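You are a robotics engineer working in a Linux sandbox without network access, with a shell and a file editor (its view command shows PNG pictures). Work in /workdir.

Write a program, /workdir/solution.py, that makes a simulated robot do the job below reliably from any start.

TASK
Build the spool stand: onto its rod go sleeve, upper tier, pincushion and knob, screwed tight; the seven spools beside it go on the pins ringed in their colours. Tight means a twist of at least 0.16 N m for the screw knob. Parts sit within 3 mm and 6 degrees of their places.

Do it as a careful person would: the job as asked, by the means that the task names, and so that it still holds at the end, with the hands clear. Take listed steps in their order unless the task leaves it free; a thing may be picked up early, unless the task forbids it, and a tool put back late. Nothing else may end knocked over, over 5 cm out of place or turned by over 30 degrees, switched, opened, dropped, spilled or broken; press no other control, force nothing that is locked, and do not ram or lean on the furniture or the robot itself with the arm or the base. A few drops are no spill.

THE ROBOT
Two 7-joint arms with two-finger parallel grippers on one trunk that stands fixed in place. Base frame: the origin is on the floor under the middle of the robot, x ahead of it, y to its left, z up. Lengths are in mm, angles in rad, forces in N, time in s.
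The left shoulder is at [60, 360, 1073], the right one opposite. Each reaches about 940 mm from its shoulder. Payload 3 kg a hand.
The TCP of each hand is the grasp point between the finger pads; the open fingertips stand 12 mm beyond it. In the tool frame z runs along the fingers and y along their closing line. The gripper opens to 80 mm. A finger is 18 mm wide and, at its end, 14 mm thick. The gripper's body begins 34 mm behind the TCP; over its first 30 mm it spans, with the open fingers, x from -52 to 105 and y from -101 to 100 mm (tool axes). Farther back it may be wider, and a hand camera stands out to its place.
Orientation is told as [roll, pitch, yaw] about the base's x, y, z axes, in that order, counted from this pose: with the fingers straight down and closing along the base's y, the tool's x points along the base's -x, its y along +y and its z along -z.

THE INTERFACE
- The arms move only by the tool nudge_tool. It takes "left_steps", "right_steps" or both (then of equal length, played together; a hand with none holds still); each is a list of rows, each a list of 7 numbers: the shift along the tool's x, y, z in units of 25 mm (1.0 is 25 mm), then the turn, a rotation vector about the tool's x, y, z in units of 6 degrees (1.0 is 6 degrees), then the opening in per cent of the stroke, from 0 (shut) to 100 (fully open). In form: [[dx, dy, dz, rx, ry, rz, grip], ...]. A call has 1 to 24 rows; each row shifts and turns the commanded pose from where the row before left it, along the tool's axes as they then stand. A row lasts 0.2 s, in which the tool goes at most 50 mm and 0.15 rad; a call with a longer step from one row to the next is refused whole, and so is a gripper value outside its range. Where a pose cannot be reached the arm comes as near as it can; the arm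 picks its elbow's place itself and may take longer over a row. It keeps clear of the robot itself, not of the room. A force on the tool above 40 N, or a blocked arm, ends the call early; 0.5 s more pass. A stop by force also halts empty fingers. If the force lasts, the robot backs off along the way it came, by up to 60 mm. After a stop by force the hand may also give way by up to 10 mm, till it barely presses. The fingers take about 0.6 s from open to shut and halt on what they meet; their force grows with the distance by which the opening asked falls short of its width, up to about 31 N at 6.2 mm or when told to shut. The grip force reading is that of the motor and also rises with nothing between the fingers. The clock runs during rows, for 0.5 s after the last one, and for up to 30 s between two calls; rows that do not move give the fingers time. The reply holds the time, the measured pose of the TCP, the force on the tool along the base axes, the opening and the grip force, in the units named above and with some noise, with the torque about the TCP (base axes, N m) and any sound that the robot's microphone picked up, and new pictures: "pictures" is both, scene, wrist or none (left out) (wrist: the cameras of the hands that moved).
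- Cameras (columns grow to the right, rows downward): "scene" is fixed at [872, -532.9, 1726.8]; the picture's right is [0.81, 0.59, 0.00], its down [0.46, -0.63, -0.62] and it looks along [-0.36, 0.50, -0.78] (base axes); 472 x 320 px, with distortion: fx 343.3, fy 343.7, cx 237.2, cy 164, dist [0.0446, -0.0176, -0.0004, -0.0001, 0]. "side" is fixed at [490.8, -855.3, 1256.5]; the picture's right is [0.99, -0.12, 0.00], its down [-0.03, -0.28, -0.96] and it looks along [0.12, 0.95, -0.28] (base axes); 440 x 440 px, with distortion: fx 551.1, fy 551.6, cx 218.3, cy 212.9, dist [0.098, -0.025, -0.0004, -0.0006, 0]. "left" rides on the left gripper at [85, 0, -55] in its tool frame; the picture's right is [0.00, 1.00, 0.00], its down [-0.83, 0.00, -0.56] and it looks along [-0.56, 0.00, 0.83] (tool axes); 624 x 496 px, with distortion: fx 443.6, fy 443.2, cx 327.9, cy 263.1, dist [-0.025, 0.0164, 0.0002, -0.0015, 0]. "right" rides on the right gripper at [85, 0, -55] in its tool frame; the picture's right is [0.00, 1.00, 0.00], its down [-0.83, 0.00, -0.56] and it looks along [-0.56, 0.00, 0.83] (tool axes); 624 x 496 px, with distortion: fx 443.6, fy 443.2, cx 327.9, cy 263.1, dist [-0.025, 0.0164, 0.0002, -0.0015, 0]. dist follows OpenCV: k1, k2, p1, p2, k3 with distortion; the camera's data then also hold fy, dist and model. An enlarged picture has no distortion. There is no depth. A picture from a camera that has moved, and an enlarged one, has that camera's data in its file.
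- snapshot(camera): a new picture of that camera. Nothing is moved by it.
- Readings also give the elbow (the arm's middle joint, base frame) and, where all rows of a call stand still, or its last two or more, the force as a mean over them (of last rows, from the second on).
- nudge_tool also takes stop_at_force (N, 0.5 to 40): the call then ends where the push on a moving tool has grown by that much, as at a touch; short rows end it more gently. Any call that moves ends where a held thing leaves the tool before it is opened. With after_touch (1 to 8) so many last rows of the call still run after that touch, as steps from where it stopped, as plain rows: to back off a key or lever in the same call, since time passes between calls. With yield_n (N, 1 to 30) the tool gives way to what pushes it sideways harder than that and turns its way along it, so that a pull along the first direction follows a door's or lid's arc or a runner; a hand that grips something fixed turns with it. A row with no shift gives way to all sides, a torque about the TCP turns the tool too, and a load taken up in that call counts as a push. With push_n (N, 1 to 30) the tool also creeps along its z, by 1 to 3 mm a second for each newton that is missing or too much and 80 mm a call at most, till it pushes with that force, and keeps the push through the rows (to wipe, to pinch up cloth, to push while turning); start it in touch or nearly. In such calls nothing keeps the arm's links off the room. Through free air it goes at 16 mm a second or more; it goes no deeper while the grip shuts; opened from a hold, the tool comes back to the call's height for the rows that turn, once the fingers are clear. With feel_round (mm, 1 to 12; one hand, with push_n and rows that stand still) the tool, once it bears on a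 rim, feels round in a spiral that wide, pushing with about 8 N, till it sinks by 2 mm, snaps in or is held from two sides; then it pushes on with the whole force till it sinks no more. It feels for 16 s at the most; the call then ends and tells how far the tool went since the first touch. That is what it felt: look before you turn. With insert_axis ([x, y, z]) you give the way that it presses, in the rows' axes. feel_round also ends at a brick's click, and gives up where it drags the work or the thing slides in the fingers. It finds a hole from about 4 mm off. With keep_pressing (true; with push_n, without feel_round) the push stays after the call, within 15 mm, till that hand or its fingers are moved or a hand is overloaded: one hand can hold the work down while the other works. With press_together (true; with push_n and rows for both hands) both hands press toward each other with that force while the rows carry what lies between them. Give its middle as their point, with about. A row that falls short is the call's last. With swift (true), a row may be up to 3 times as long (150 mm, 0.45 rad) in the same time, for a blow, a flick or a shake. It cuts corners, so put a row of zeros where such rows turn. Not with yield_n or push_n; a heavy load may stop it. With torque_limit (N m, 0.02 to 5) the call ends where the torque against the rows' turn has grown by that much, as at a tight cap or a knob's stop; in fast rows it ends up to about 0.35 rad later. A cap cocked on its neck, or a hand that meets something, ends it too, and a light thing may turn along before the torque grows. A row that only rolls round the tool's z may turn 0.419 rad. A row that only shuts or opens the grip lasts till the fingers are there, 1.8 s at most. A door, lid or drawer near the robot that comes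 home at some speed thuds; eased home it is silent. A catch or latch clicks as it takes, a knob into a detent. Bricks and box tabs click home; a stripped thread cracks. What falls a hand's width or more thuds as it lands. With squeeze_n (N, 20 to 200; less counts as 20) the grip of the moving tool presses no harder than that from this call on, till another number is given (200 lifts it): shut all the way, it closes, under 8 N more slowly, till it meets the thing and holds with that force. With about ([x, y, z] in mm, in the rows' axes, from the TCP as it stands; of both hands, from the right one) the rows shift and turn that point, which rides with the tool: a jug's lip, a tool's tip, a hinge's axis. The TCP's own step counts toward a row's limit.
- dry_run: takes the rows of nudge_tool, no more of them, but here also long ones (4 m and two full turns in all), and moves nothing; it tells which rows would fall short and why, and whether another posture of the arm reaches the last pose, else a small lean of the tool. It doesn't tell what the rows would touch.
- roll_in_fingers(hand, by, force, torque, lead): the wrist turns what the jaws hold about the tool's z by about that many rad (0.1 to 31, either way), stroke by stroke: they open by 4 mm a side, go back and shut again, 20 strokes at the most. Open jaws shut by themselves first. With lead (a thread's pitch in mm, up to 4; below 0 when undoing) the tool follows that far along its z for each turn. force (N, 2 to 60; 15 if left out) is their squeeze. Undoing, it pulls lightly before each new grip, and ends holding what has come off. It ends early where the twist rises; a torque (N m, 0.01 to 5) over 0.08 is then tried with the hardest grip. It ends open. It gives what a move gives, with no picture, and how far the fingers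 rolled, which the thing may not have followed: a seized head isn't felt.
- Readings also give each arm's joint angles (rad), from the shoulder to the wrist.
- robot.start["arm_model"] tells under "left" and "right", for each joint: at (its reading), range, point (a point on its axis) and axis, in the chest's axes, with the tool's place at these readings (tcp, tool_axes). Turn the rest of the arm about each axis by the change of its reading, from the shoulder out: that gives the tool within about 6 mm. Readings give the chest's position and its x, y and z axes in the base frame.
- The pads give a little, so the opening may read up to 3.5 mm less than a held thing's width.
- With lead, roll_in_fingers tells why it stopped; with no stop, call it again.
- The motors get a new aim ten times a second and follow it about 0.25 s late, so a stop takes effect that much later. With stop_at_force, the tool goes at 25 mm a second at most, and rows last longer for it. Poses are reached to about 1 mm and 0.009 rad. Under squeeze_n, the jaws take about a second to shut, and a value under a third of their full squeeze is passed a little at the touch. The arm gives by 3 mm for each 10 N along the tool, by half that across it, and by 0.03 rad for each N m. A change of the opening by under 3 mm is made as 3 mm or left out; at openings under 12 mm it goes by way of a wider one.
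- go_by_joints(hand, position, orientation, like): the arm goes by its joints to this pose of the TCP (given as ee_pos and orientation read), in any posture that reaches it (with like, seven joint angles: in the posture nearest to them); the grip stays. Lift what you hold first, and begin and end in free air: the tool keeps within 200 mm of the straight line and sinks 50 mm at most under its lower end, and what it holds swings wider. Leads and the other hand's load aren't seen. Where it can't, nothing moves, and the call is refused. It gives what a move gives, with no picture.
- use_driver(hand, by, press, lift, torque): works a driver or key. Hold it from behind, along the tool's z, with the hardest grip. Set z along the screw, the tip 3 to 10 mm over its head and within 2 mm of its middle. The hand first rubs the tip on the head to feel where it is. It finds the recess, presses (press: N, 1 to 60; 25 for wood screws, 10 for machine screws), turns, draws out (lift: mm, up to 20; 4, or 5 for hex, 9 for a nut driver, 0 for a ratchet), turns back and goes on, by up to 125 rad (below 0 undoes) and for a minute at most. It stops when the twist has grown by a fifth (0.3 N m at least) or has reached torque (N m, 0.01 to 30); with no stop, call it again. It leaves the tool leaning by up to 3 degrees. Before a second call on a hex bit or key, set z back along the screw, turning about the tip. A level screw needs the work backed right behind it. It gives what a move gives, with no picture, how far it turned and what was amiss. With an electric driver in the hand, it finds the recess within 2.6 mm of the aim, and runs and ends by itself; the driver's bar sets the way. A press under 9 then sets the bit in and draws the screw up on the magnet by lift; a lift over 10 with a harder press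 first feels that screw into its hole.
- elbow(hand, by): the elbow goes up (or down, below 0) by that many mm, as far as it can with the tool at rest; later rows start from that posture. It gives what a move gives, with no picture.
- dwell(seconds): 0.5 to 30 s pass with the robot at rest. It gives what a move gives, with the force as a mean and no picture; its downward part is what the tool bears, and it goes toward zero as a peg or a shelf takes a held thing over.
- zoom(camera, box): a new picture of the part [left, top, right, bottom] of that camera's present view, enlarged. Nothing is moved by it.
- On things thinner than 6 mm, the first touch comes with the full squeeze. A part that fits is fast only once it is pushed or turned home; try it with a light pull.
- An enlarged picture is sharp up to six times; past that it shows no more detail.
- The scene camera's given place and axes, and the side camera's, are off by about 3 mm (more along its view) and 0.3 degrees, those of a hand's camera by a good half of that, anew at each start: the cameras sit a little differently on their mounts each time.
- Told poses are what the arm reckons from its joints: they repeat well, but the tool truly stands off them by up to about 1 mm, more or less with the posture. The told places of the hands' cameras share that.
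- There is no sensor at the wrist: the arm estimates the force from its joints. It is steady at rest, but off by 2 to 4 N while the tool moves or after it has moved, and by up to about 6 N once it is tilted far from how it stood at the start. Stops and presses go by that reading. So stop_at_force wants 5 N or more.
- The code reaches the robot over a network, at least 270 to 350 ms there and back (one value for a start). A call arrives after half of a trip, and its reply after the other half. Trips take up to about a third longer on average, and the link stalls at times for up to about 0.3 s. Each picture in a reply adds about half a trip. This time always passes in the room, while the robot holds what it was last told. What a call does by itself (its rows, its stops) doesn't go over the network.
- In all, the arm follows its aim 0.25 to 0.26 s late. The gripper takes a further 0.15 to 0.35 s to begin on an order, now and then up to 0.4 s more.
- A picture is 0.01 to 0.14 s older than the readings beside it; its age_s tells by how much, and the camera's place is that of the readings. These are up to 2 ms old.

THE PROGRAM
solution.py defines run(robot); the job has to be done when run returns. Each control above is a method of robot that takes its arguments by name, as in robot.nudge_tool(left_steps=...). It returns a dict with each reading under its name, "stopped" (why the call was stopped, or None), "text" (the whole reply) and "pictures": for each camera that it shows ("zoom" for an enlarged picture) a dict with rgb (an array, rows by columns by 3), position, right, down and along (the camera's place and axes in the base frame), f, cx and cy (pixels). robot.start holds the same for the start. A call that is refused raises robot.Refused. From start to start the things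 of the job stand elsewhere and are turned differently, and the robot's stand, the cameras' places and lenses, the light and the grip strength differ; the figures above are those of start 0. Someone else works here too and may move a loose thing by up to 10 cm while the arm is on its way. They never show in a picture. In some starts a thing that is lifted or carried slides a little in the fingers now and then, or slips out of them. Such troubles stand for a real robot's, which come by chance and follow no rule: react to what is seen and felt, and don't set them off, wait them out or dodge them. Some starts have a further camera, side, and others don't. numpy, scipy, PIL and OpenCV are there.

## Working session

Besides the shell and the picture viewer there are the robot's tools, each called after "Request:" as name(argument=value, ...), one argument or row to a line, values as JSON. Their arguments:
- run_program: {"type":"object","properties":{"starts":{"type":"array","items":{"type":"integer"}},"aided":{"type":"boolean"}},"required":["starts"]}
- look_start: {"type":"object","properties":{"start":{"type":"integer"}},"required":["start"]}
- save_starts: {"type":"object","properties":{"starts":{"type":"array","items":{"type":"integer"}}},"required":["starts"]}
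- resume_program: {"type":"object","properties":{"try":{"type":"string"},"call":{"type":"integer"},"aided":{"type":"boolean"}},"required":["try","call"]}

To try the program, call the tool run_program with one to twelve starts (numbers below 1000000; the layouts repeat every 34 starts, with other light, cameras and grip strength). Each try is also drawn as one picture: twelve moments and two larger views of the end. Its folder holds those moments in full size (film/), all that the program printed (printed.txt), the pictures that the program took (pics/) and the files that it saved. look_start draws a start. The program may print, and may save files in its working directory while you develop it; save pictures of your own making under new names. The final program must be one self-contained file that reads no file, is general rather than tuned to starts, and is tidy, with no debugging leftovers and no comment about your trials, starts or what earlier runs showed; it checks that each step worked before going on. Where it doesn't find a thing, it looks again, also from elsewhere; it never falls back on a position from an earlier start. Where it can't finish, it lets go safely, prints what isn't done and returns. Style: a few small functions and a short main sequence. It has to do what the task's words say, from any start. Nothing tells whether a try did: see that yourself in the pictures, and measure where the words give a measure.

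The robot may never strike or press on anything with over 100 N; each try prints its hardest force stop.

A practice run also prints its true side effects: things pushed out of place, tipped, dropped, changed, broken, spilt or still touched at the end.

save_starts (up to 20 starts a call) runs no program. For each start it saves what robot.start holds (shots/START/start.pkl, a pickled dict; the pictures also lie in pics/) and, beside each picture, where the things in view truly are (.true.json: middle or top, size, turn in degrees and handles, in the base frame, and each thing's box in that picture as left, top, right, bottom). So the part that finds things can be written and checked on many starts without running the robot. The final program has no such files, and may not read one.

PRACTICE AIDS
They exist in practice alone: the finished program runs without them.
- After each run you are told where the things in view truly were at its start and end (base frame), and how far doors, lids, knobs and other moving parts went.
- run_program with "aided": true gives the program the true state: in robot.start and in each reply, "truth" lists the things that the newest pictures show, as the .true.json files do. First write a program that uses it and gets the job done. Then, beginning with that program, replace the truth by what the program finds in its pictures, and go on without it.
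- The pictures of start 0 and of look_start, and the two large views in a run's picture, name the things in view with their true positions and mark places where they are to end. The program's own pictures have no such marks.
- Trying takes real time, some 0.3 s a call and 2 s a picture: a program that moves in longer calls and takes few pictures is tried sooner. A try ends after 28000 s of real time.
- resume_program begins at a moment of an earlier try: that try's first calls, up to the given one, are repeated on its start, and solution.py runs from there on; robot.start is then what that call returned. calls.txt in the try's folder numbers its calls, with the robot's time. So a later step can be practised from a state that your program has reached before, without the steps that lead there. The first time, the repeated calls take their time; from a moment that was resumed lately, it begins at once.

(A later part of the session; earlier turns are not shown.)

```bash
cd /workdir && cat src/f_find.py
```

```text
# ---------------------------------------------------------------- finding the parts

def ground_grid(pictures, cell, margin=330.0):
    """Points of the counter's plane around the middles of the pictures."""
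    middles = np.array([p.position + p.axes[2] * (COUNTER - p.position[2]) / p.axes[2, 2] for p in pictures])
    xs, ys = (np.arange(middles[:, k].min() - margin, middles[:, k].max() + margin, cell) for k in (0, 1))
    return np.stack(np.meshgrid(xs, ys, [COUNTER], indexing="ij"), -1)[:, :, 0].astype(np.float32)


def from_above(picture, grid, height):
    """The picture laid onto the grid at this height over the counter, and where it has data."""
    coarse = picture.pixels(grid[::4, ::4] + height * UP).astype(np.float32)
    pixels = cv2.warpAffine(coarse, 4.0 * np.eye(2, 3), grid.shape[1::-1], borderMode=cv2.BORDER_REPLICATE)
    return lookup(picture.rgb, pixels), picture.shows(pixels)


def round_faces(pictures, kind):
    """Foot places under the level discs that have the size and height of this kind's face."""
    cell, (radius, height) = 1.5, kind.face
    grid = ground_grid(pictures, cell)
    total, views = 0.0, 0.0
    for picture in pictures:
        rgb, seen = from_above(picture, grid, height)
        total, views = total + edge_field(rgb) * seen[..., None], views + seen
    half = int(radius / cell) + 4
    offsets = np.dstack(np.meshgrid(*[np.arange(-half, half + 1.0)] * 2))
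    rim = np.exp(-0.5 * (np.linalg.norm(offsets, axis=2) - radius / cell) ** 2)
    kernel = doubled(unit(offsets)) * (rim / rim.sum())[..., None]
    mean = total / (views + 0.5)[..., None]
    score = sum(cv2.filter2D(mean[..., k], -1, kernel[..., k]) for k in (0, 1))
    peaks = np.argwhere((score == ndimage.maximum_filter(score, half)) & (score > 0.4))
    return [(grid[at].astype(float), score[at]) for at in map(tuple, peaks)]


def ring_points(centre, radius, height):
    return centre + height * UP + radius * heading(np.arange(0.0, 360.0, 10.0))


def colour_at(pictures, points, parts):
    """The median colour of those points that are in sight."""
    colours = np.vstack([lookup(p.rgb, p.pixels(points))[in_sight(p, points, parts)] for p in pictures])
    return np.median(colours, 0) if len(colours) else np.array([0.0, 255.0, 255.0])


def colour_gap(rgb, hue):
    """0 for the same hue, about 1 for one 60 degrees off, or between white and a full colour."""
    red, green, blue = rgb
    fullness = min((1 - rgb.min() / (rgb.max() + 1)) / 0.3, 1.0)
    seen = fullness * np.exp(1j * np.arctan2(3 ** 0.5 * (green - blue), 2 * red - green - blue))
    return abs(seen - (0 if hue is None else np.exp(1j * np.radians(hue))))


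def looks_bare(pictures, points):
    """Where the darkest view of these points shows the dark counter; glare moves with the view."""
    darkest = np.full(points.shape, 255.0, np.float32)
    for picture in pictures:
        pixels = picture.pixels(points)
        rgb = lookup(picture.rgb, pixels)
        darker = picture.shows(pixels) & (rgb[..., 0] < darkest[..., 0])
        darkest[darker] = rgb[darker]
    return (darkest[..., 0] < 90) & (darkest[..., 0] - darkest[..., 2] < 14)


def fit_any_turn(pictures, part, parts):
    """Fits a part from each way that it may be turned, takes the best and returns its share."""
    fits, first = [], part.axes
    period = 360 if riders(part, parts) else 360 / part.kind.pins[0] if part.kind.pins else 1
    for yaw in np.arange(0.0, period, 15.0):
        set_pose(part, parts, part.place, upright(yaw) @ first)
        fits.append(locate(pictures, part, parts, 2.0, 8.0))
    place, axes, share = max(fits, key=lambda fit: fit[2])
    set_pose(part, parts, place, axes)
    return share


def find_standing(pictures, names, known):
    """Those of the named parts that stand upright on the counter, clear of the known ones."""
    found = []
    for kind in dict.fromkeys(WANTED[name][0] for name in names):
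        wanted = [name for name in names if WANTED[name][0] is kind]
        spots, costs = [], []
        for place, score in round_faces(pictures, kind):
            clear = all(np.linalg.norm((place - other.place)[:2]) > kind.radius + other.kind.radius - 8
                        for other in known + found)
            if clear and looks_bare(pictures, ring_points(place, kind.radius + 9, 0)).mean() > 0.5:
                rgb = colour_at(pictures, ring_points(place, *kind.swatch), [Part("", kind, place)] + known + found)
                spots.append(place)
                costs.append([min(colour_gap(rgb, WANTED[name][1]) + 2 * (0.9 - score), 1.2) for name in wanted])
        for row, column in zip(*linear_sum_assignment(np.reshape(costs, (-1, len(wanted))))):
            part = Part(wanted[column], kind, spots[row])
            if costs[row][column] < 1.2 and fit_any_turn(pictures, part, known + found) > 0.3:
                found.append(part)
    return found


def assign_seats(pictures, parts):
    """Gives each part its host and seat; a spool's pin is the one ringed in its colour."""
    base, tier = parts["base"], parts["tier"]
    level = BASE.pins[2]
    for name in ("sleeve", "tier", "pincushion", "knob"):
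        parts[name].host, parts[name].seat = base, level * UP
        level += parts[name].kind.height
    spools = {parts[f"{colour} spool"]: hue for colour, hue in THREAD_HUES.items()}
    seats = [(host, at + host.kind.pins[2] * UP) for host in (base, tier) for at in pin_places(*host.kind.pins[:2])]
    seats = [(host, seat) for host, seat in seats
             if not any(spool.mounted and spool.host is host and np.allclose(spool.seat, seat) for spool in spools)]
    rings = [colour_at(pictures, ring_points(host.place + host.axes @ seat, 12, 0), parts.values())
             for host, seat in seats]
    loose = [spool for spool in spools if not spool.mounted]
    costs = [[colour_gap(rgb, spools[spool]) ** 2 for rgb in rings] for spool in loose]
    for spool, column in zip(loose, linear_sum_assignment(np.reshape(costs, (len(loose), len(rings))))[1]):
        spool.host, spool.seat = seats[column]


def find_stand(pictures, base, parts):
    """Finds the base again with what it carries, and strikes off what has come off it."""
    fits = []
    for place in [base.place, *(place for place, _ in round_faces(pictures, BASE))]:
        set_pose(base, parts, place, base.axes)
        fits.append((fit_any_turn(pictures, base, [base, *riders(base, parts)]), base.place, base.axes))
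    set_pose(base, parts, *max(fits, key=lambda fit: fit[0])[1:])
    return [base, *riders(base, parts)]


# ---------------------------------------------------------------- mapping the rest of the counter

def edge_agreement(pictures, grid, height):
    """How well the pictures agree that a level edge lies at this height, and their number."""
    total, power, views = 0.0, 0.0, 0.0
    for picture in pictures:
        rgb, seen = from_above(picture, grid, height)
        grey = cv2.GaussianBlur(np.sqrt(rgb @ np.float32([0.5, 0.35, 0.15])), (0, 0), 0.7)
        slope = cv2.Sobel(grey, -1, 1, 0, scale=1 / 8) + 1j * cv2.Sobel(grey, -1, 0, 1, scale=1 / 8)
        slope *= cv2.erode(seen.astype(np.float32), np.ones((5, 5))) / np.hypot(np.abs(slope), 0.25)
        total, power, views = total + slope, power + np.abs(slope) ** 2, views + seen
    pairs = np.maximum(views * (views - 1), 2)
    return cv2.GaussianBlur((np.abs(total) ** 2 - power) / pairs, (0, 0), 1.5), views


def height_map(pictures, grid):
    """Heights over the counter of the edges that several pictures agree on."""
    cell, levels = grid[1, 0, 0] - grid[0, 0, 0], np.arange(0.0, 160.0, 5.0)
    scores = []
    for height in levels:
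        agreement, views = edge_agreement(pictures, grid, height)
        scores.append((agreement * np.minimum(views / 3.5, 1)).astype(np.float32))
    votes = np.zeros((len(levels), *grid.shape[:2]), np.uint8)
    for picture in pictures:
        rays = grid[::2, ::2] - picture.position
        rays = rays[picture.shows(picture.pixels(grid[::2, ::2]))]
        reach = (COUNTER + levels[:, None] - picture.position[2]) / rays[:, 2]
        cells = (picture.position[:2] + reach[..., None] * rays[:, :2] - grid[0, 0, :2]) / cell
        along = np.array([lookup(score, at[:, ::-1]) for score, at in zip(scores, cells)])
        best = along.argmax(0)
        rival = np.where(np.abs(np.arange(len(levels))[:, None] - best) > 4, along, 0).max(0)
        sure = np.flatnonzero((along.max(0) > 0.3) & (along.max(0) > rival + 0.12))
        hit = np.zeros(votes.shape, bool)
        hit[(best[sure], *cells[best[sure], sure].round().astype(int).clip(0, np.array(grid.shape[:2]) - 1).T)] = True
        votes += ndimage.maximum_filter(hit, (3, 2, 2))
    solid = votes >= 2
    labels, _ = ndimage.label(solid, np.ones((3, 3, 3)))
    solid &= (np.bincount(labels.ravel()) > 60)[labels]
    return (solid * levels[:, None, None]).max(0)


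def covering_posts(grid, mask, top):
    """A few posts of this height that cover the mask."""
    cell = grid[1, 0, 0] - grid[0, 0, 0]
    depth, posts = ndimage.distance_transform_edt(mask) * cell, []
    points, depth = grid[mask][:, :2], depth[mask]
    uncovered = depth > 0
    while uncovered.any():
        gaps = np.linalg.norm(points - points[uncovered][np.argmax(depth[uncovered])], axis=1)
        best = np.argmax(np.where(gaps <= depth + 3, depth - 0.01 * gaps, -1))
        posts.append([*points[best], depth[best] - 2, top])
        uncovered &= np.linalg.norm(points - points[best], axis=1) > depth[best] + 6
    return posts


def clutter_posts(grid, heights, bare):
    """Posts over the raised patches. A small patch counts only beside something on the counter."""
    posts, beside = [], ndimage.distance_transform_edt(bare)
    for low, high, cells in ((20, 40, 2), (40, 70, 18), (70, 110, 8), (110, 160, 0)):
        patches = ndimage.binary_closing((heights >= low) & (heights < high), iterations=2)
        labels, count = ndimage.label(ndimage.binary_dilation(patches, iterations=3))
        for patch in (patches & (labels == label) for label in range(1, count + 1)):
            if patch.sum() > 150 or (patch.sum() > 12 and np.median(beside[patch]) < cells):
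                top = COUNTER + np.percentile(heights[patch], 90) + 1
                posts += covering_posts(grid, ndimage.binary_fill_holes(patch), top)
    posts = np.reshape(posts, (-1, 4))
    # The top of a tall thing lies outside the pictures: behind its rim, take it to be taller.
    unseen = posts[posts[:, 3] > COUNTER + 112]
    unseen[:, :2] += 42 * unit(unseen[:, :2])
    unseen[:, 3] = COUNTER + 225
    return np.vstack([posts, unseen])


def map_counter(pictures, parts):
    """Posts that cover the clutter, and spots [x, y, free radius] of the bare counter."""
    cell = 2.5
    grid = ground_grid(pictures, cell)
    heights, bare = height_map(pictures, grid), looks_bare(pictures, grid)
    for part in parts:
        near = np.linalg.norm(grid[..., :2] - part.place[:2], axis=2) < part.kind.radius + 10
        heights[near & (heights < part.kind.height + 25)] = 0
        bare |= near
    labels, _ = ndimage.label(ndimage.binary_opening(bare, iterations=3))
    counter = ndimage.binary_closing(labels == np.argmax(np.bincount(labels[labels > 0])), iterations=3)
    outline_cells = cv2.convexHull(np.argwhere(counter)[:, ::-1].astype(np.int32))
    inland = ndimage.binary_erosion(cv2.fillConvexPoly(np.zeros(bare.shape, np.uint8), outline_cells, 1), iterations=8)
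    posts = clutter_posts(grid, heights * inland, bare | ~inland)
    spots = np.dstack([grid[..., :2], ndimage.distance_transform_edt(counter) * cell])[::8, ::8].reshape(-1, 3)
    spots[:, 2] = np.minimum(spots[:, 2], room_among(spots, posts))
    return posts, spots[spots[:, 2] > 30].astype(float)
```

```bash
cd /workdir && cat src/g_plan.py src/h_order.py
```

```text
# ---------------------------------------------------------------- planning single moves

HOVER = 55.0       # height over a grip from which the hand looks, comes down and leaves
PLAY = 9.0         # how much wider than a part the fingers open
MARGIN = 10.0      # room that is kept on the way between two places
BASE_SHIFT = 43.0
TRUNK = np.array([[0.0, 0.0, 200.0, 1250.0]])


def moved(poses, up=0.0, back=0.0):
    """The poses raised, and drawn back on the level against the way that the fingers point."""
    way = up * UP - back * np.sign(poses[..., 4:5]) * heading(poses[..., 3])
    return poses + way @ np.eye(3, 5)


def posts_of(parts):
    posts = [np.zeros((0, 4))]
    for part in parts:
        shape = part.kind.shape[part.kind.shape[:, 4] > part.kind.shape[:, 3]]
        tops = part.place + shape[:, [0, 1, 4]] @ part.axes.T
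        posts.append(np.column_stack([tops[:, :2], shape[:, 2], tops[:, 2]]))
    return np.vstack(posts)


def hand_bars(kind):
    return np.vstack([HAND_BODY, finger_bars(kind.width + PLAY)])


def hang_of_hand(kind, tilts):
    """How far the lowest point of the hand lies under the TCP."""
    bars, tilts = hand_bars(kind), np.radians(tilts)[:, None]
    return (bars[:, 1] * np.cos(tilts) + bars[:, 0] * np.sin(tilts)).max(1)


def grip_offsets(kind, tilts):
    """Height of the TCP over a part's foot, and its set-back: flat grips use the fingertips."""
    return np.maximum(kind.hold, hang_of_hand(kind, tilts) + 5), 6.0 * (np.abs(tilts) > 32)


def hand_room(poses, kind, posts, loaded=False):
    """Room at each pose around a hand that is set for this kind of part, or holds one."""
    room = bars_clearance(hand_bars(kind), poses, posts)
    if loaded:
        hold, back = grip_offsets(kind, poses[:, 4])
        feet = moved(poses, -hold[:, None], -back[:, None])
        beside = np.linalg.norm(feet[:, None, :2] - posts[:, :2], axis=2) - posts[:, 2] - kind.radius
        room = np.minimum(room, gap(beside, feet[:, 2:3] - posts[:, 3]).min(1))
    return room


def arm_room(arm, q, posts):
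    return balls_clearance(*arm.kin.spheres(q), np.vstack([posts, TRUNK]))


def route(arm, q, start, goal, kind, posts, loaded=False):
    """The lowest clear way up, across and down to the goal: its waypoints and the last posture."""
    def exits(pose, level):
        inward, rise = unit((arm.kin.shoulder - pose[:3]) * [1, 1, 0]) @ np.eye(3, 5), level - pose[2]
        return [[pose, moved(pose, min(first, rise)), moved(pose, rise) + back * inward]
                for first, back in ((rise, 0), (0, 70), (40, 70), (0, 150))]
    levels = max(start[2], goal[2]) + np.array([0, 25, 55, 95, 145, 205])
    ways = np.array([out + back[::-1] for level in levels for out, back in product(exits(start, level), exits(goal, level))])
    ways = ways[np.argsort(np.linalg.norm(np.diff(ways[..., :3], axis=1), axis=2).sum(1) + ways[:, 2, 2])]

    def is_clear(way, margin):
        poses = np.vstack([np.linspace(a, b, steps_between(a, b, 6, 3) + 1) for a, b in zip(way[1:4], way[2:5])])
        return all(hand_room(some, kind, posts, loaded).min() > margin for some in (poses[::8], poses))

    for margin, batch in product((MARGIN, MARGIN / 2), np.split(ways, [6, 30])):
        batch = batch[[is_clear(way, margin) for way in batch]]
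        postures, sound = np.tile(q, (len(batch), 1)), np.ones(len(batch), bool)
        for leg in range(5 if len(batch) else 0):
            for _, postures, ease in arm.kin.follow(postures, batch[:, leg], batch[:, leg + 1], 30, 10):
                sound &= (ease > 0) & (arm_room(arm, postures, posts) > margin * (0 < leg < 4))
        if sound.any():
            return batch[sound][0, 1:], postures[sound][0]
    return None


@dataclass
class Site:
    """A place where a part is taken or left."""
    foot: np.ndarray
    rise: float = HOVER       # the part comes and goes by a point so far above
    back: float = 0.0         # and so far toward the wrist
    host: Part = None
    turn: float = None        # by how much the part should be turned on its way here

    def over(self, poses):
        return moved(poses, self.rise, self.back)


def stances(arm, kind, site, posts, own=()):
    """The grips of a part at this site that the arm reaches with room to spare, and their costs."""
    screwed = kind is KNOB and site.host
    yaw, tilt = np.array(list(product(np.arange(-255.0, 256.0, 7.5), (0,) if screwed else kind.tilts))).T
    hold, back = grip_offsets(kind, tilt)
    poses = moved(np.column_stack([np.tile(site.foot, (len(yaw), 1)), yaw, tilt]), hold[:, None], back[:, None])
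    poses = poses[(np.linalg.norm(poses[:, :3] - 200 * tool_axes(poses)[..., 2] - arm.kin.shoulder, axis=1) < 830)
                  & ((site.back == 0) | (np.abs(tilt) >= 20))]
    room = hand_room(poses, kind, posts)
    if site.back:
        room = np.minimum(room, hand_room(moved(poses, site.rise / 2, site.back), kind, posts, True))
    keep = ((room.min(initial=99) if screwed else room) > 2.5) & (hand_room(poses, kind, posts_of(own)) > 1.5)
    poses, room = poses[keep], room[keep]
    if not len(poses):
        return poses, room
    q, ease = np.tile(arm.rest_posture, (len(poses), 1)), 9.0
    for start, end in ((arm.rest, site.over(poses)), (site.over(poses), poses)):
        for _, q, spare in arm.kin.follow(q, start, end, 90, 22):
            ease = np.minimum(ease, spare)
    room = np.minimum(room, arm_room(arm, q, posts) - 2)
    cost = (np.maximum(14 - room, 0) ** 2 / 10 + 12 * np.maximum(0.4 - ease, 0) + np.abs(poses[:, 3]) / 200
            + np.abs(poses[:, 4]) / 40 + (poses[:, 4] < 0))
    keep = (room > 2.5) & (ease > 0.12)
    return poses[keep], cost[keep]


@dataclass
class Move:
    arm: Arm
    part: Part
    source: Site
    target: Site
    take: np.ndarray
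    leave: np.ndarray
    cost: float


def pairings(part, target, takes, leaves):
    """For each tilt the cheapest pair of grips; a steady tilt keeps the part upright."""
    (take, take_cost), (leave, leave_cost) = takes, leaves
    turn = leave[:, 3] - take[:, 3:4]
    cost = take_cost[:, None] + leave_cost + np.abs(turn) / 200
    if target.turn is not None:
        cost += (wrap(3 * (turn - target.turn)) / 60) ** 2 if part.kind is TIER else (turn - target.turn) ** 2
    for tilt in np.intersect1d(take[:, 4], leave[:, 4]):
        costs = np.where((take[:, 4:] == tilt) & (leave[:, 4] == tilt), cost, np.inf)
        i, j = np.unravel_index(np.argmin(costs), costs.shape)
        if costs[i, j] < 50:
            yield take[i], leave[j], costs[i, j]


def rehearse(move, posts):
    """Whether there is a way from rest to the part and on to its new site."""
    arm, kind, over_part = move.arm, move.part.kind, move.source.over(move.take)
    there = route(arm, arm.rest_posture, arm.rest, over_part, kind, np.vstack([posts, posts_of([move.part])]))
    return bool(there and route(arm, there[1], over_part, move.target.over(move.leave), kind, posts, True))


# ---------------------------------------------------------------- choosing the next move

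def seat_of(part):
    """Where a part belongs. The tier is turned so that one of its pins faces the robot."""
    foot = part.host.place + part.host.axes @ part.seat
    turn = bearing(-foot) - bearing(part.axes[:, 0]) if part.kind is TIER else None
    length = PIN_LENGTH if part.kind is SPOOL else BASE.height - part.seat[2]
    return Site(foot, length + MARGIN + 2, host=part.host, turn=turn)


def next_part(parts):
    """The part whose turn it is: the tier covers the lower pins, and far pins come first."""
    def spools(host):
        return sorted((part for part in parts.values() if part.kind is SPOOL and part.host is parts[host]),
                      key=lambda spool: -np.linalg.norm(seat_of(spool).foot))
    order = [parts["sleeve"], *spools("base"), parts["tier"], *spools("tier"), parts["pincushion"], parts["knob"]]
    return next((part for part in order if not part.mounted), None)


def outlook(parts, clutter, base_site=None):
    """Builds the stand in thought: for each loose part its seat, and what is in the way by then."""
    parts, ahead = {name: replace(part) for name, part in parts.items()}, {}
    for part in parts.values():
        part.host = part.host and parts[part.host.name]
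    base = parts["base"]
    if base_site:
        set_pose(base, parts.values(), base_site.foot, upright(base_site.turn) @ base.axes)
    while part := next_part(parts):
        seat = seat_of(part)
        ahead[part.name] = seat, np.vstack([clutter, posts_of([base, *riders(base, parts.values())])])
        part.place, part.axes, part.mounted = seat.foot, upright(seat.turn or 0) @ part.axes, True
    return ahead


def cheapest(grips):
    return min(costs.min(initial=np.inf) for _, costs in grips)


class Planner:
    """Knows the parts, the clutter and the free spots of the counter, and picks the moves."""

    def __init__(self, arms, parts, clutter, spots):
        self.arms, self.parts, self.clutter, self.spots = arms, parts, clutter, spots
        self.base_settled = False

    def posts(self, *left_out):
        return np.vstack([self.clutter, posts_of(part for part in self.parts.values() if part not in left_out)])

    def loose(self):
        return [part for part in self.parts.values() if part.host and not part.mounted]

    def site_of(self, part):
        """Where a part stands. From beside something tall, which may overhang, it leaves aslant."""
        tall = self.clutter[self.clutter[:, 3] > COUNTER + HOVER]
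        if part.host and room_among(part.place[None], tall)[0] < part.kind.radius + MARGIN / 2:
            return Site(part.place, 35.0, 35.0)
        return Site(part.place)

    def grips(self, part, site, posts, own=()):
        return [stances(arm, part.kind, site, posts, own) for arm in self.arms]

    def takes(self, part, posts):
        return self.grips(part, self.site_of(part), posts, [part])

    def moves(self, part, target, takes, leaves):
        return [Move(arm, part, self.site_of(part), target, *pair)
                for arm, *grips in zip(self.arms, takes, leaves) for pair in pairings(part, target, *grips)]

    def first_sound(self, moves):
        ranked = sorted(moves, key=lambda move: move.cost)[:10]
        return next((move for move in ranked if rehearse(move, self.posts(move.part))), None)

    def direct(self, part, site):
        posts = self.posts(part)
        if site.host or room_among(site.foot[None], posts)[0] > part.kind.radius + MARGIN:
            return self.first_sound(self.moves(part, site, self.takes(part, posts), self.grips(part, site, posts)))
        return None

    def free_spots(self, part):
        """Spots for a part, the roomiest and nearest to the robot first, well apart."""
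        room = np.minimum(self.spots[:, 2], room_among(self.spots, self.posts())) - part.kind.radius
        merit = np.where(room > 22, np.minimum(room, 60) - 0.2 * np.linalg.norm(self.spots[:, :2], axis=1), -np.inf)
        while np.isfinite(merit.max(initial=-np.inf)):
            spot = self.spots[np.argmax(merit), :2]
            merit[np.linalg.norm(self.spots[:, :2] - spot, axis=1) < 55] = -np.inf
            yield np.array([*spot, COUNTER])

    def park(self, part, in_the_way=lambda part: False):
        """A move to a free spot from which the part can go on to its seat."""
        posts, (seat, posts_then) = self.posts(part), outlook(self.parts, self.clutter)[part.name]
        takes, moves = self.takes(part, posts), []
        if cheapest(takes) == np.inf:
            return None
        leaves = self.grips(part, seat, posts if part is next_part(self.parts) else posts_then)
        for count, spot in enumerate(self.free_spots(part)):
            if count > 12 and moves or cheapest(leaves) == np.inf:
                break
            if not in_the_way(replace(part, place=spot)):
                there = self.grips(part, Site(spot), np.vstack([posts, posts_then[len(self.clutter):]]))
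                onward = [move.cost for move in self.moves(part, seat, there, leaves)]
                moves += [replace(move, cost=move.cost + min(onward))
                          for move in self.moves(part, Site(spot), takes, there) if onward]
        return self.first_sound(moves)

    def clear_way(self, part, site=None, depth=2):
        """Parks a loose part that is in the way of the best grips of this one."""
        fixed = self.posts(part, *self.loose())
        takes = self.takes(part, fixed)
        wanted = [(cost + 25, [pose]) for poses, costs in takes for pose, cost in zip(poses, costs)]
        if site:
            moves = self.moves(part, site, takes, self.grips(part, site, fixed))
            wanted += [(move.cost, [move.take, move.leave]) for move in moves]
        options = []
        for cost, poses in sorted(wanted, key=lambda want: want[0])[:60]:
            def in_the_way(other, poses=np.array(poses)):
                return hand_room(poses, part.kind, posts_of([other]), True).min() < MARGIN
            blockers = [other for other in self.loose() if other is not part and in_the_way(other)]
            options += [(cost + 8 * len(blockers), other, in_the_way) for other in blockers]
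        tried = set()
        for _, other, in_the_way in sorted(options, key=lambda option: option[0]):
            if other not in tried:
                tried.add(other)
                if move := self.park(other, in_the_way) or (depth > 1 and self.clear_way(other, None, depth - 1)):
                    return move
        return None

    def near_stand(self):
        return [part for part in self.loose() if np.linalg.norm(part.place - self.parts["base"].place) < 260]

    def hardships(self, base_site=None):
        """The costs of the best grips at the seats, and of the parts beside the bare base."""
        ahead = outlook(self.parts, self.clutter, base_site)
        for name in reversed(ahead):
            yield cheapest(self.grips(self.parts[name], *ahead[name]))
        for part in self.near_stand():
            yield min(cheapest(self.takes(part, ahead["sleeve"][1])), 90)

    def shift_base(self):
        """Draws the base a little nearer where the job can't be done as it stands."""
        base = self.parts["base"]
        if self.base_settled or max(self.hardships()) < 16:
            self.base_settled = True
            return None
        toward = [unit((arm.kin.shoulder - base.place) * [1, 1, 0]) for arm in self.arms]
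        best, least = None, sum(self.hardships()) - 10
        for turn, way in product((0.0, -22.5, 22.5), (*toward, sum(toward))):
            site = Site(base.place + BASE_SHIFT * unit(way), 5.0, turn=turn)
            totals = list(takewhile(lambda total: total < least, accumulate(self.hardships(site), initial=abs(turn) / 5)))
            if len(totals) > len(self.loose()) + len(self.near_stand()):
                best, least = site, totals[-1]
        self.base_settled = best is None
        return best and (self.direct(base, best) or self.clear_way(base, best))

    def rescue(self):
        """Parks a part that the growing stand would make hard to reach."""
        ahead = outlook(self.parts, self.clutter)
        for part in self.near_stand():
            later = cheapest(self.takes(part, ahead[part.name][1]))
            if later > 9 and later > cheapest(self.takes(part, self.posts(*self.loose()))) + 4:
                if move := self.park(part) or self.clear_way(part):
                    return move
        return None

    def next_move(self):
        part = next_part(self.parts)
        seat = seat_of(part)
        return (part.kind is SLEEVE and self.shift_base() or self.rescue()
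                or self.direct(part, seat) or self.park(part) or self.clear_way(part, seat))
```

```bash
cd /workdir && cat src/i_work.py src/j_main.py devtail.py
```

```text
# ---------------------------------------------------------------- carrying out a move

def travel(arm, goal, kind, posts):
    way = route(arm, arm.read("joint angles"), arm.aim, goal, kind, posts, bool(arm.load))
    if not way:
        raise Setback(f"no clear way for the {arm.hand} arm")
    for leg in np.split(way[0], [1, 4]):
        if not np.allclose(leg[-1], arm.aim):
            arm.move(*leg, stride=22.0 if arm.load else 35.0)


def sight(picture, part, parts, reach):
    """Corrects a part's place by this picture; it has to be within `reach` of where it was."""
    place, axes, share = locate([picture], part, parts, reach)
    log("sight", part, place, axes, share, picture)
    if share < 0.35 or np.linalg.norm(place - part.place) > reach + 2:
        raise Setback(f"the {part.name} is not where it was")
    set_pose(part, parts, place, axes)


def check_load(arm):
    """Takes a picture and learns from it how the part sits in the fingers."""
    picture, part, side = arm.picture(), arm.load, arm.axes()[:, 1]
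    if abs(arm.read("opening") - part.kind.width) > 3:
        arm.load = None
        raise Setback(f"the {part.name} is not in the fingers")
    swing = [[*np.cross(np.radians(side), part.place - arm.read("ee_pos")), *side]]
    freedoms = shifts([np.cross(side, UP), UP]) + swing + shifts([side]) + turns([UP] * bool(part.kind.pins))
    place, axes, share = align([picture], edges_of(part.kind.shape, []), part.place, part.axes, freedoms, [4, 4, 6])
    log("load", part, place, axes, share, picture)
    if share < 0.3:
        raise Setback(f"the {part.name} has shifted in the fingers")
    part.place, part.axes = place, axes
    arm.hold(part)
    return picture


def pose_for(arm, foot):
    """The pose, near the present one, at which the held part stands upright with its foot there."""
    offset, axes = arm.load_pose
    pose = arm.aim.copy()
    pose[4] += np.degrees(np.arcsin(tool_axes(pose) @ axes[:, 2] @ heading(pose[3])))
    pose[:3] = foot - tool_axes(pose) @ offset
    return pose


def vantage(arm, picture, move, planner):
    """The pose near the seat from which the camera, past the held part, best tells where that is."""
    part, host, over, parts = move.part, move.target.host, move.target.over(move.leave), planner.parts.values()
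    ways = np.array(list(product((0, -50, 50, -100, 100), (0, -70, 70), (0, 25, -40)))) @ upright(over[3]).T
    poses = over + ways @ np.eye(3, 5)
    poses = poses[hand_room(poses, part.kind, planner.posts(part), True) > MARGIN]
    q, ease = np.tile(arm.rest_posture, (len(poses), 1)), np.zeros(0)
    for _, q, ease in arm.kin.follow(q, arm.rest, poses, 90, 22) if len(poses) else ():
        pass
    mount = arm.axes().T @ (picture.position - arm.read("ee_pos"))
    camera, turn, (offset, axes) = copy(picture), tool_axes(over), arm.load_pose
    camera.axes = picture.axes @ arm.axes() @ turn.T
    others = [other for other in parts if other not in (part, host, *riders(host, parts))]
    freedoms = np.array(shifts(np.eye(3)[:2]) + turns([UP]))

    def doubt(pose):
        camera.position = pose[:3] + turn @ mount
        held = replace(part, place=pose[:3] + turn @ offset, axes=turn @ axes)
        edges = edges_of(whole_shape(host, parts), [held, *others])(camera, host.place, host.axes)
        _, normals, flow = edge_samples(camera, *edges, move.target.foot, freedoms)
        slopes = np.einsum("nkd,nd->nk", flow, normals)
        spread = np.sqrt(np.trace(np.linalg.inv(slopes.T @ slopes + np.eye(3))[:2, :2]))
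        return 30 * spread + np.linalg.norm(pose - over) / 100
    return min([over, *poses[ease > 0.15]], key=doubt)


def take(move, planner):
    """Looks at the part from just above, grips it and lifts it."""
    arm, part, parts = move.arm, move.part, planner.parts.values()
    arm.opening = part.kind.width + PLAY
    travel(arm, move.source.over(move.take), part.kind, planner.posts())
    sight(arm.picture(), part, parts, 7.0)
    grip = move.take + (part.place - move.source.foot) @ np.eye(3, 5)
    arm.move(move.source.over(grip))
    arm.lower(moved(grip, move.source.rise / 2, move.source.back), grip)
    if arm.aim[2] > grip[2] + 2:
        raise Setback(f"something is in the way of the {part.name}")
    arm.set_opening(0.0)
    if abs(arm.read("opening") - part.kind.width) > 3:
        raise Setback(f"the fingers missed the {part.name}")
    side = arm.axes()[:, 1]
    part.place = part.place + side * (side @ (arm.read("ee_pos") - part.place))
    arm.hold(part)
    arm.move(*([move.target.over(grip)] if part.kind is BASE else
               [moved(grip, 4), moved(grip, move.source.rise / 2, move.source.back), move.source.over(grip)]), stride=15.0)


def set_down(arm, foot, marks=()):
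    """Lowers the held part, gently about each height mark; returns how high its foot stays."""
    heights = [mark + step for mark in (*marks, 0) for step in (3, 1, -1, -3)]
    pose = pose_for(arm, foot)
    arm.lower(*(moved(pose, height) for height in heights if pose[2] + height < arm.aim[2]))
    return arm.load.place[2] - foot[2]


def let_go(arm, kind):
    arm.load = None
    arm.set_opening(kind.width + PLAY)


def thread_on(move, planner):
    """Lines the held part up over its pin or the rod, and lowers it on."""
    arm, part, parts, posts = move.arm, move.part, planner.parts.values(), planner.posts(move.part)
    length = move.target.rise - MARGIN - 2
    over = move.target.over(move.leave)
    lookout = vantage(arm, check_load(arm), move, planner)
    travel(arm, lookout, part.kind, posts)
    sight(check_load(arm), part.host, parts, 7.0)
    if lookout is not over and np.linalg.norm(lookout - over) > 1:
        travel(arm, over, part.kind, posts)
        check_load(arm)
    foot = seat_of(part).foot
    arm.move(pose_for(arm, foot + (length + 5) * UP))
    log("over", part, part.place, part.axes, 0, None)
    left = set_down(arm, foot, [length])
    log("down", part, part.place, part.axes, left, None)
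    if left > length - 3:
        arm.nudge([np.zeros(6)] * 2, push_n=8, feel_round=5, insert_axis=(-arm.axes()[2]).tolist())
        print(arm.reply["text"][:600])
        arm.adopt_pose()
        left = set_down(arm, np.array([*part.place[:2], foot[2]]))
        log("felt", part, part.place, part.axes, left, None)
    if left > (9.5 if part.kind is KNOB else 2.5):
        raise Setback(f"the {part.name} does not go onto its seat")


def screw_tight(arm):
    for _ in range(5):
        arm.reply = arm.robot.roll_in_fingers(hand=arm.hand, by=20, force=20, torque=0.08, lead=1.25)
        print(arm.reply["text"][:300])
        if arm.reply["stopped"]:
            break
    arm.load, arm.opening = None, float(arm.read("opening"))
    arm.adopt_pose()


def carry_out(move, planner):
    arm, part, parts = move.arm, move.part, planner.parts.values()
    take(move, planner)
    if move.target.host:
        thread_on(move, planner)
        if part.kind is KNOB:
            screw_tight(arm)
        part.place, part.mounted = seat_of(part).foot, True
    else:
        travel(arm, move.target.over(move.leave), part.kind, planner.posts(part))
        if part.kind is not BASE:
            check_load(arm)
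        if set_down(arm, move.target.foot) > 3:
            raise Setback(f"something is in the way of the {part.name}")
        part.place = np.array([*part.place[:2], COUNTER])
        planner.base_settled |= part.kind is BASE
    part.axes = upright(bearing(part.axes[:, 0]))
    let_go(arm, part.kind)
    arm.move(moved(arm.aim, min(move.target.rise + 10, HOVER) if part.mounted else HOVER), stride=20.0)
    sight(arm.picture(), part, parts, 3.0)
    go_home(arm, part.kind, planner.posts())


def go_home(arm, kind, posts):
    travel(arm, arm.rest, kind, posts)
    arm.take_rest_posture()


def back_off(move, planner):
    """After a setback: puts back what the hand holds and takes the arm out of the way."""
    arm, kind = move.arm, move.part.kind
    if arm.load:
        if np.linalg.norm((arm.aim - move.leave)[:2]) < 15:
            arm.move([*arm.aim[:2], move.leave[2] + move.target.rise, *arm.aim[3:]], stride=15.0)
        travel(arm, move.source.over(move.take), kind, planner.posts(move.part))
        arm.move(moved(move.take, move.source.rise / 2, move.source.back), moved(move.take, 6), stride=15.0, stop_at_force=TOUCH)
        set_down(arm, move.source.foot)
    let_go(arm, kind)
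    go_home(arm, kind, planner.posts())


# ---------------------------------------------------------------- the job

def survey(arms, middle):
    """Pictures of the counter from a zigzag of stations, each hand on its own side."""
    pictures = []
    for arm, side in zip(arms, (1, -1)):
        arm.opening = 80.0
        for k in range(5 * side, -6 * side, -side):
            direction = middle + 7.5 * k
            if (direction > 0) == (side > 0):
                radius, tilt = (560, -50) if k % 2 else (680, -56)
                arm.move([*radius * heading(direction)[:2], 1270, direction - 180 * side, tilt], stride=45.0)
                pictures.append(arm.picture())
        arm.move(arm.rest, stride=45.0)
        arm.take_rest_posture()
    return pictures


def run(robot):
    arms = [Arm(robot, hand) for hand in HANDS]
    middle = bearing(sum(arm.aim[:3] for arm in arms))
    for arm in arms:
        arm.move([*arm.aim[:2], max(arm.aim[2], 1230), 0, 0], arm.rest)
        arm.take_rest_posture()
    parts, settled = {}, False
    for _ in range(5):
        pictures = survey(arms, middle)
        stand = find_stand(pictures, parts["base"], list(parts.values())) if parts else []
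        found = find_standing(pictures, [name for name in WANTED if name not in [part.name for part in stand]], stand)
        parts = {part.name: part for part in stand + found}
        if len(parts) < len(WANTED):
            log_scene(Planner(arms, parts, np.zeros((0, 4)), None), pictures)
            return print("missing", set(WANTED) - set(parts))
        assign_seats(pictures, parts)
        planner = Planner(arms, parts, *map_counter(pictures, list(parts.values())))
        planner.base_settled = settled
        log_scene(planner, pictures)
        try:
            while next_part(parts):
                move = planner.next_move()
                log_move(move)
                log_rest(robot)
                carry_out(move, planner)
            return log_rest(robot)
        except Setback as why:
            print("SETBACK", why)
            settled = planner.base_settled
            back_off(move, planner)


import pickle as _pk, traceback as _tb, time as _time
_S = dict(truth={}, n=0, t=0, robot=None)
def _short(n): return {'spool stand base':'base','upper tier':'tier','brass sleeve':'sleeve','screw knob':'knob'}.get(n,n.replace('cotton ',''))
_F = open('log.txt', 'w'); _print = print
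def _P(*a, **k): _print(*a, file=_F, flush=True)
def print(*a, **k):
    _P(*a)
    s = ' '.join(map(str, a))
    if s.startswith(('SETBACK', 'END', 'missing', 'NO MOVE', 'Trace', '   !! MOVED')) or 'line ' in s[:200] and 'File' in s: _print(s[-400:])
class _Spy:
    def __init__(s, robot): s._r = robot; s.start = robot.start; s.Refused = robot.Refused
    def __getattr__(s, name):
        def call(**k):
            r = getattr(s._r, name)(**k); _S['n'] += 1; _S['t'] = r.get('time_s', _S['t']); _S['reply'] = r
            T = r.get('truth')
            if T and r.get('pictures'):
                _S['now'] = {}
                for t in (T if isinstance(T, list) else T.get('things', [])):
                    n = _short(t['name']); old = _S['truth'].get(n); _S['truth'][n] = _S['now'][n] = t
                    if old and n != 'press stud' and n != _S.get('part') and 'foot_top_z' in t and (np.linalg.norm(np.array(old['centre']) - t['centre']) > 2.5 or abs(t['tilt']-old['tilt']) > 3):
                        print('   !! MOVED', n, old['centre'], '->', t['centre'], 'tilt', t['tilt'], 'call', _S['n'])
            if r.get('stopped') and "row's line" not in r['stopped']: print('   !! stopped', _S['n'], r['stopped'][:150])
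            for line in r.get('text', '').split('\n'):
                if any(w in line for w in ('sound', 'heard', 'thud', 'crack', 'click', 'short')): print('   !! text', _S['n'], line[:200])
            return r
        return call
def log(tag, part, place, axes, share, picture):
    t = _S.get('now', {}).get(part.name) if picture else None
    tr = ''
    if t:
        c = place + axes[:, 2] * part.kind.height / 2
        tr = 'err %s truetilt %s' % (np.round(c - t['centre'], 1), t['tilt'])
    _P('  %3d %5.0fs %-5s %-12s at %s d %s tilt %.1f share %.2f %s' % (_S['n'], _S['t'], tag, part.name, place.round(1), (place - part.place).round(1), np.degrees(np.arccos(min(axes[2, 2], 1))), share, tr), flush=True)
    if picture and _S['planner']:
        parts = [replace(p, host=None) for p in _S['planner'].parts.values()]
        _pk.dump(dict(tag=tag, name=part.name, place=place, axes=axes, share=share, position=picture.position, shot=picture.lens, usable=picture.usable > 0, tint=np.median(picture.lens['rgb'].reshape(-1,3)/(picture.rgb.reshape(-1,3)+1e-3),0),
                      parts=[(p.name, p.place, p.axes, p.mounted) for p in parts], reply={k: v for k, v in _S['reply'].items() if k != 'pictures'}, scene=_S['reply']['pictures'].get('scene')), open('c%03d_%s.pkl' % (_S['n'], tag), 'wb'))
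def log_scene(planner, pictures):
    _S['planner'] = planner
    _pk.dump((planner.clutter, planner.spots), open('scene_%d.pkl' % _S['n'], 'wb'))
    _pk.dump([(p.lens, p.position, p.usable > 0, np.median(p.lens['rgb'].reshape(-1,3)/(p.rgb.reshape(-1,3)+1e-3),0)) for p in pictures], open('views_%d.pkl' % _S['n'], 'wb'))
    print('scene', len(planner.parts), len(planner.clutter), ' '.join('%s %s' % (n[:4], p.place[:2].round()) for n, p in planner.parts.items()))
def log_move(m):
    if not m: return print('NO MOVE')
    _S['part'] = m.part.name
    print('MOVE call %d %s %s %s take %s leave %s cost %.0f' % (_S['n'], m.part.name, 'seat' if m.target.host else 'PARK', m.arm.hand, m.take.round(), m.leave.round(), m.cost), flush=True)
def log_rest(robot):
    r = robot.snapshot(camera='scene')
    _pk.dump(dict(scene=r['pictures']['scene'], truth=r.get('truth'), parts=[(p.name, p.place, p.axes, p.mounted) for p in _S['planner'].parts.values()]), open('c%03d_rest.pkl' % _S['n'], 'wb'))
_run = run
def run(robot):
    np.set_printoptions(suppress=True)
    try: _run(_Spy(robot))
    except Exception: print(_tb.format_exc()[-900:])
    print('END calls', _S['n'], 'time', _S['t'], 'cpu %.0f' % _time.process_time())
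```

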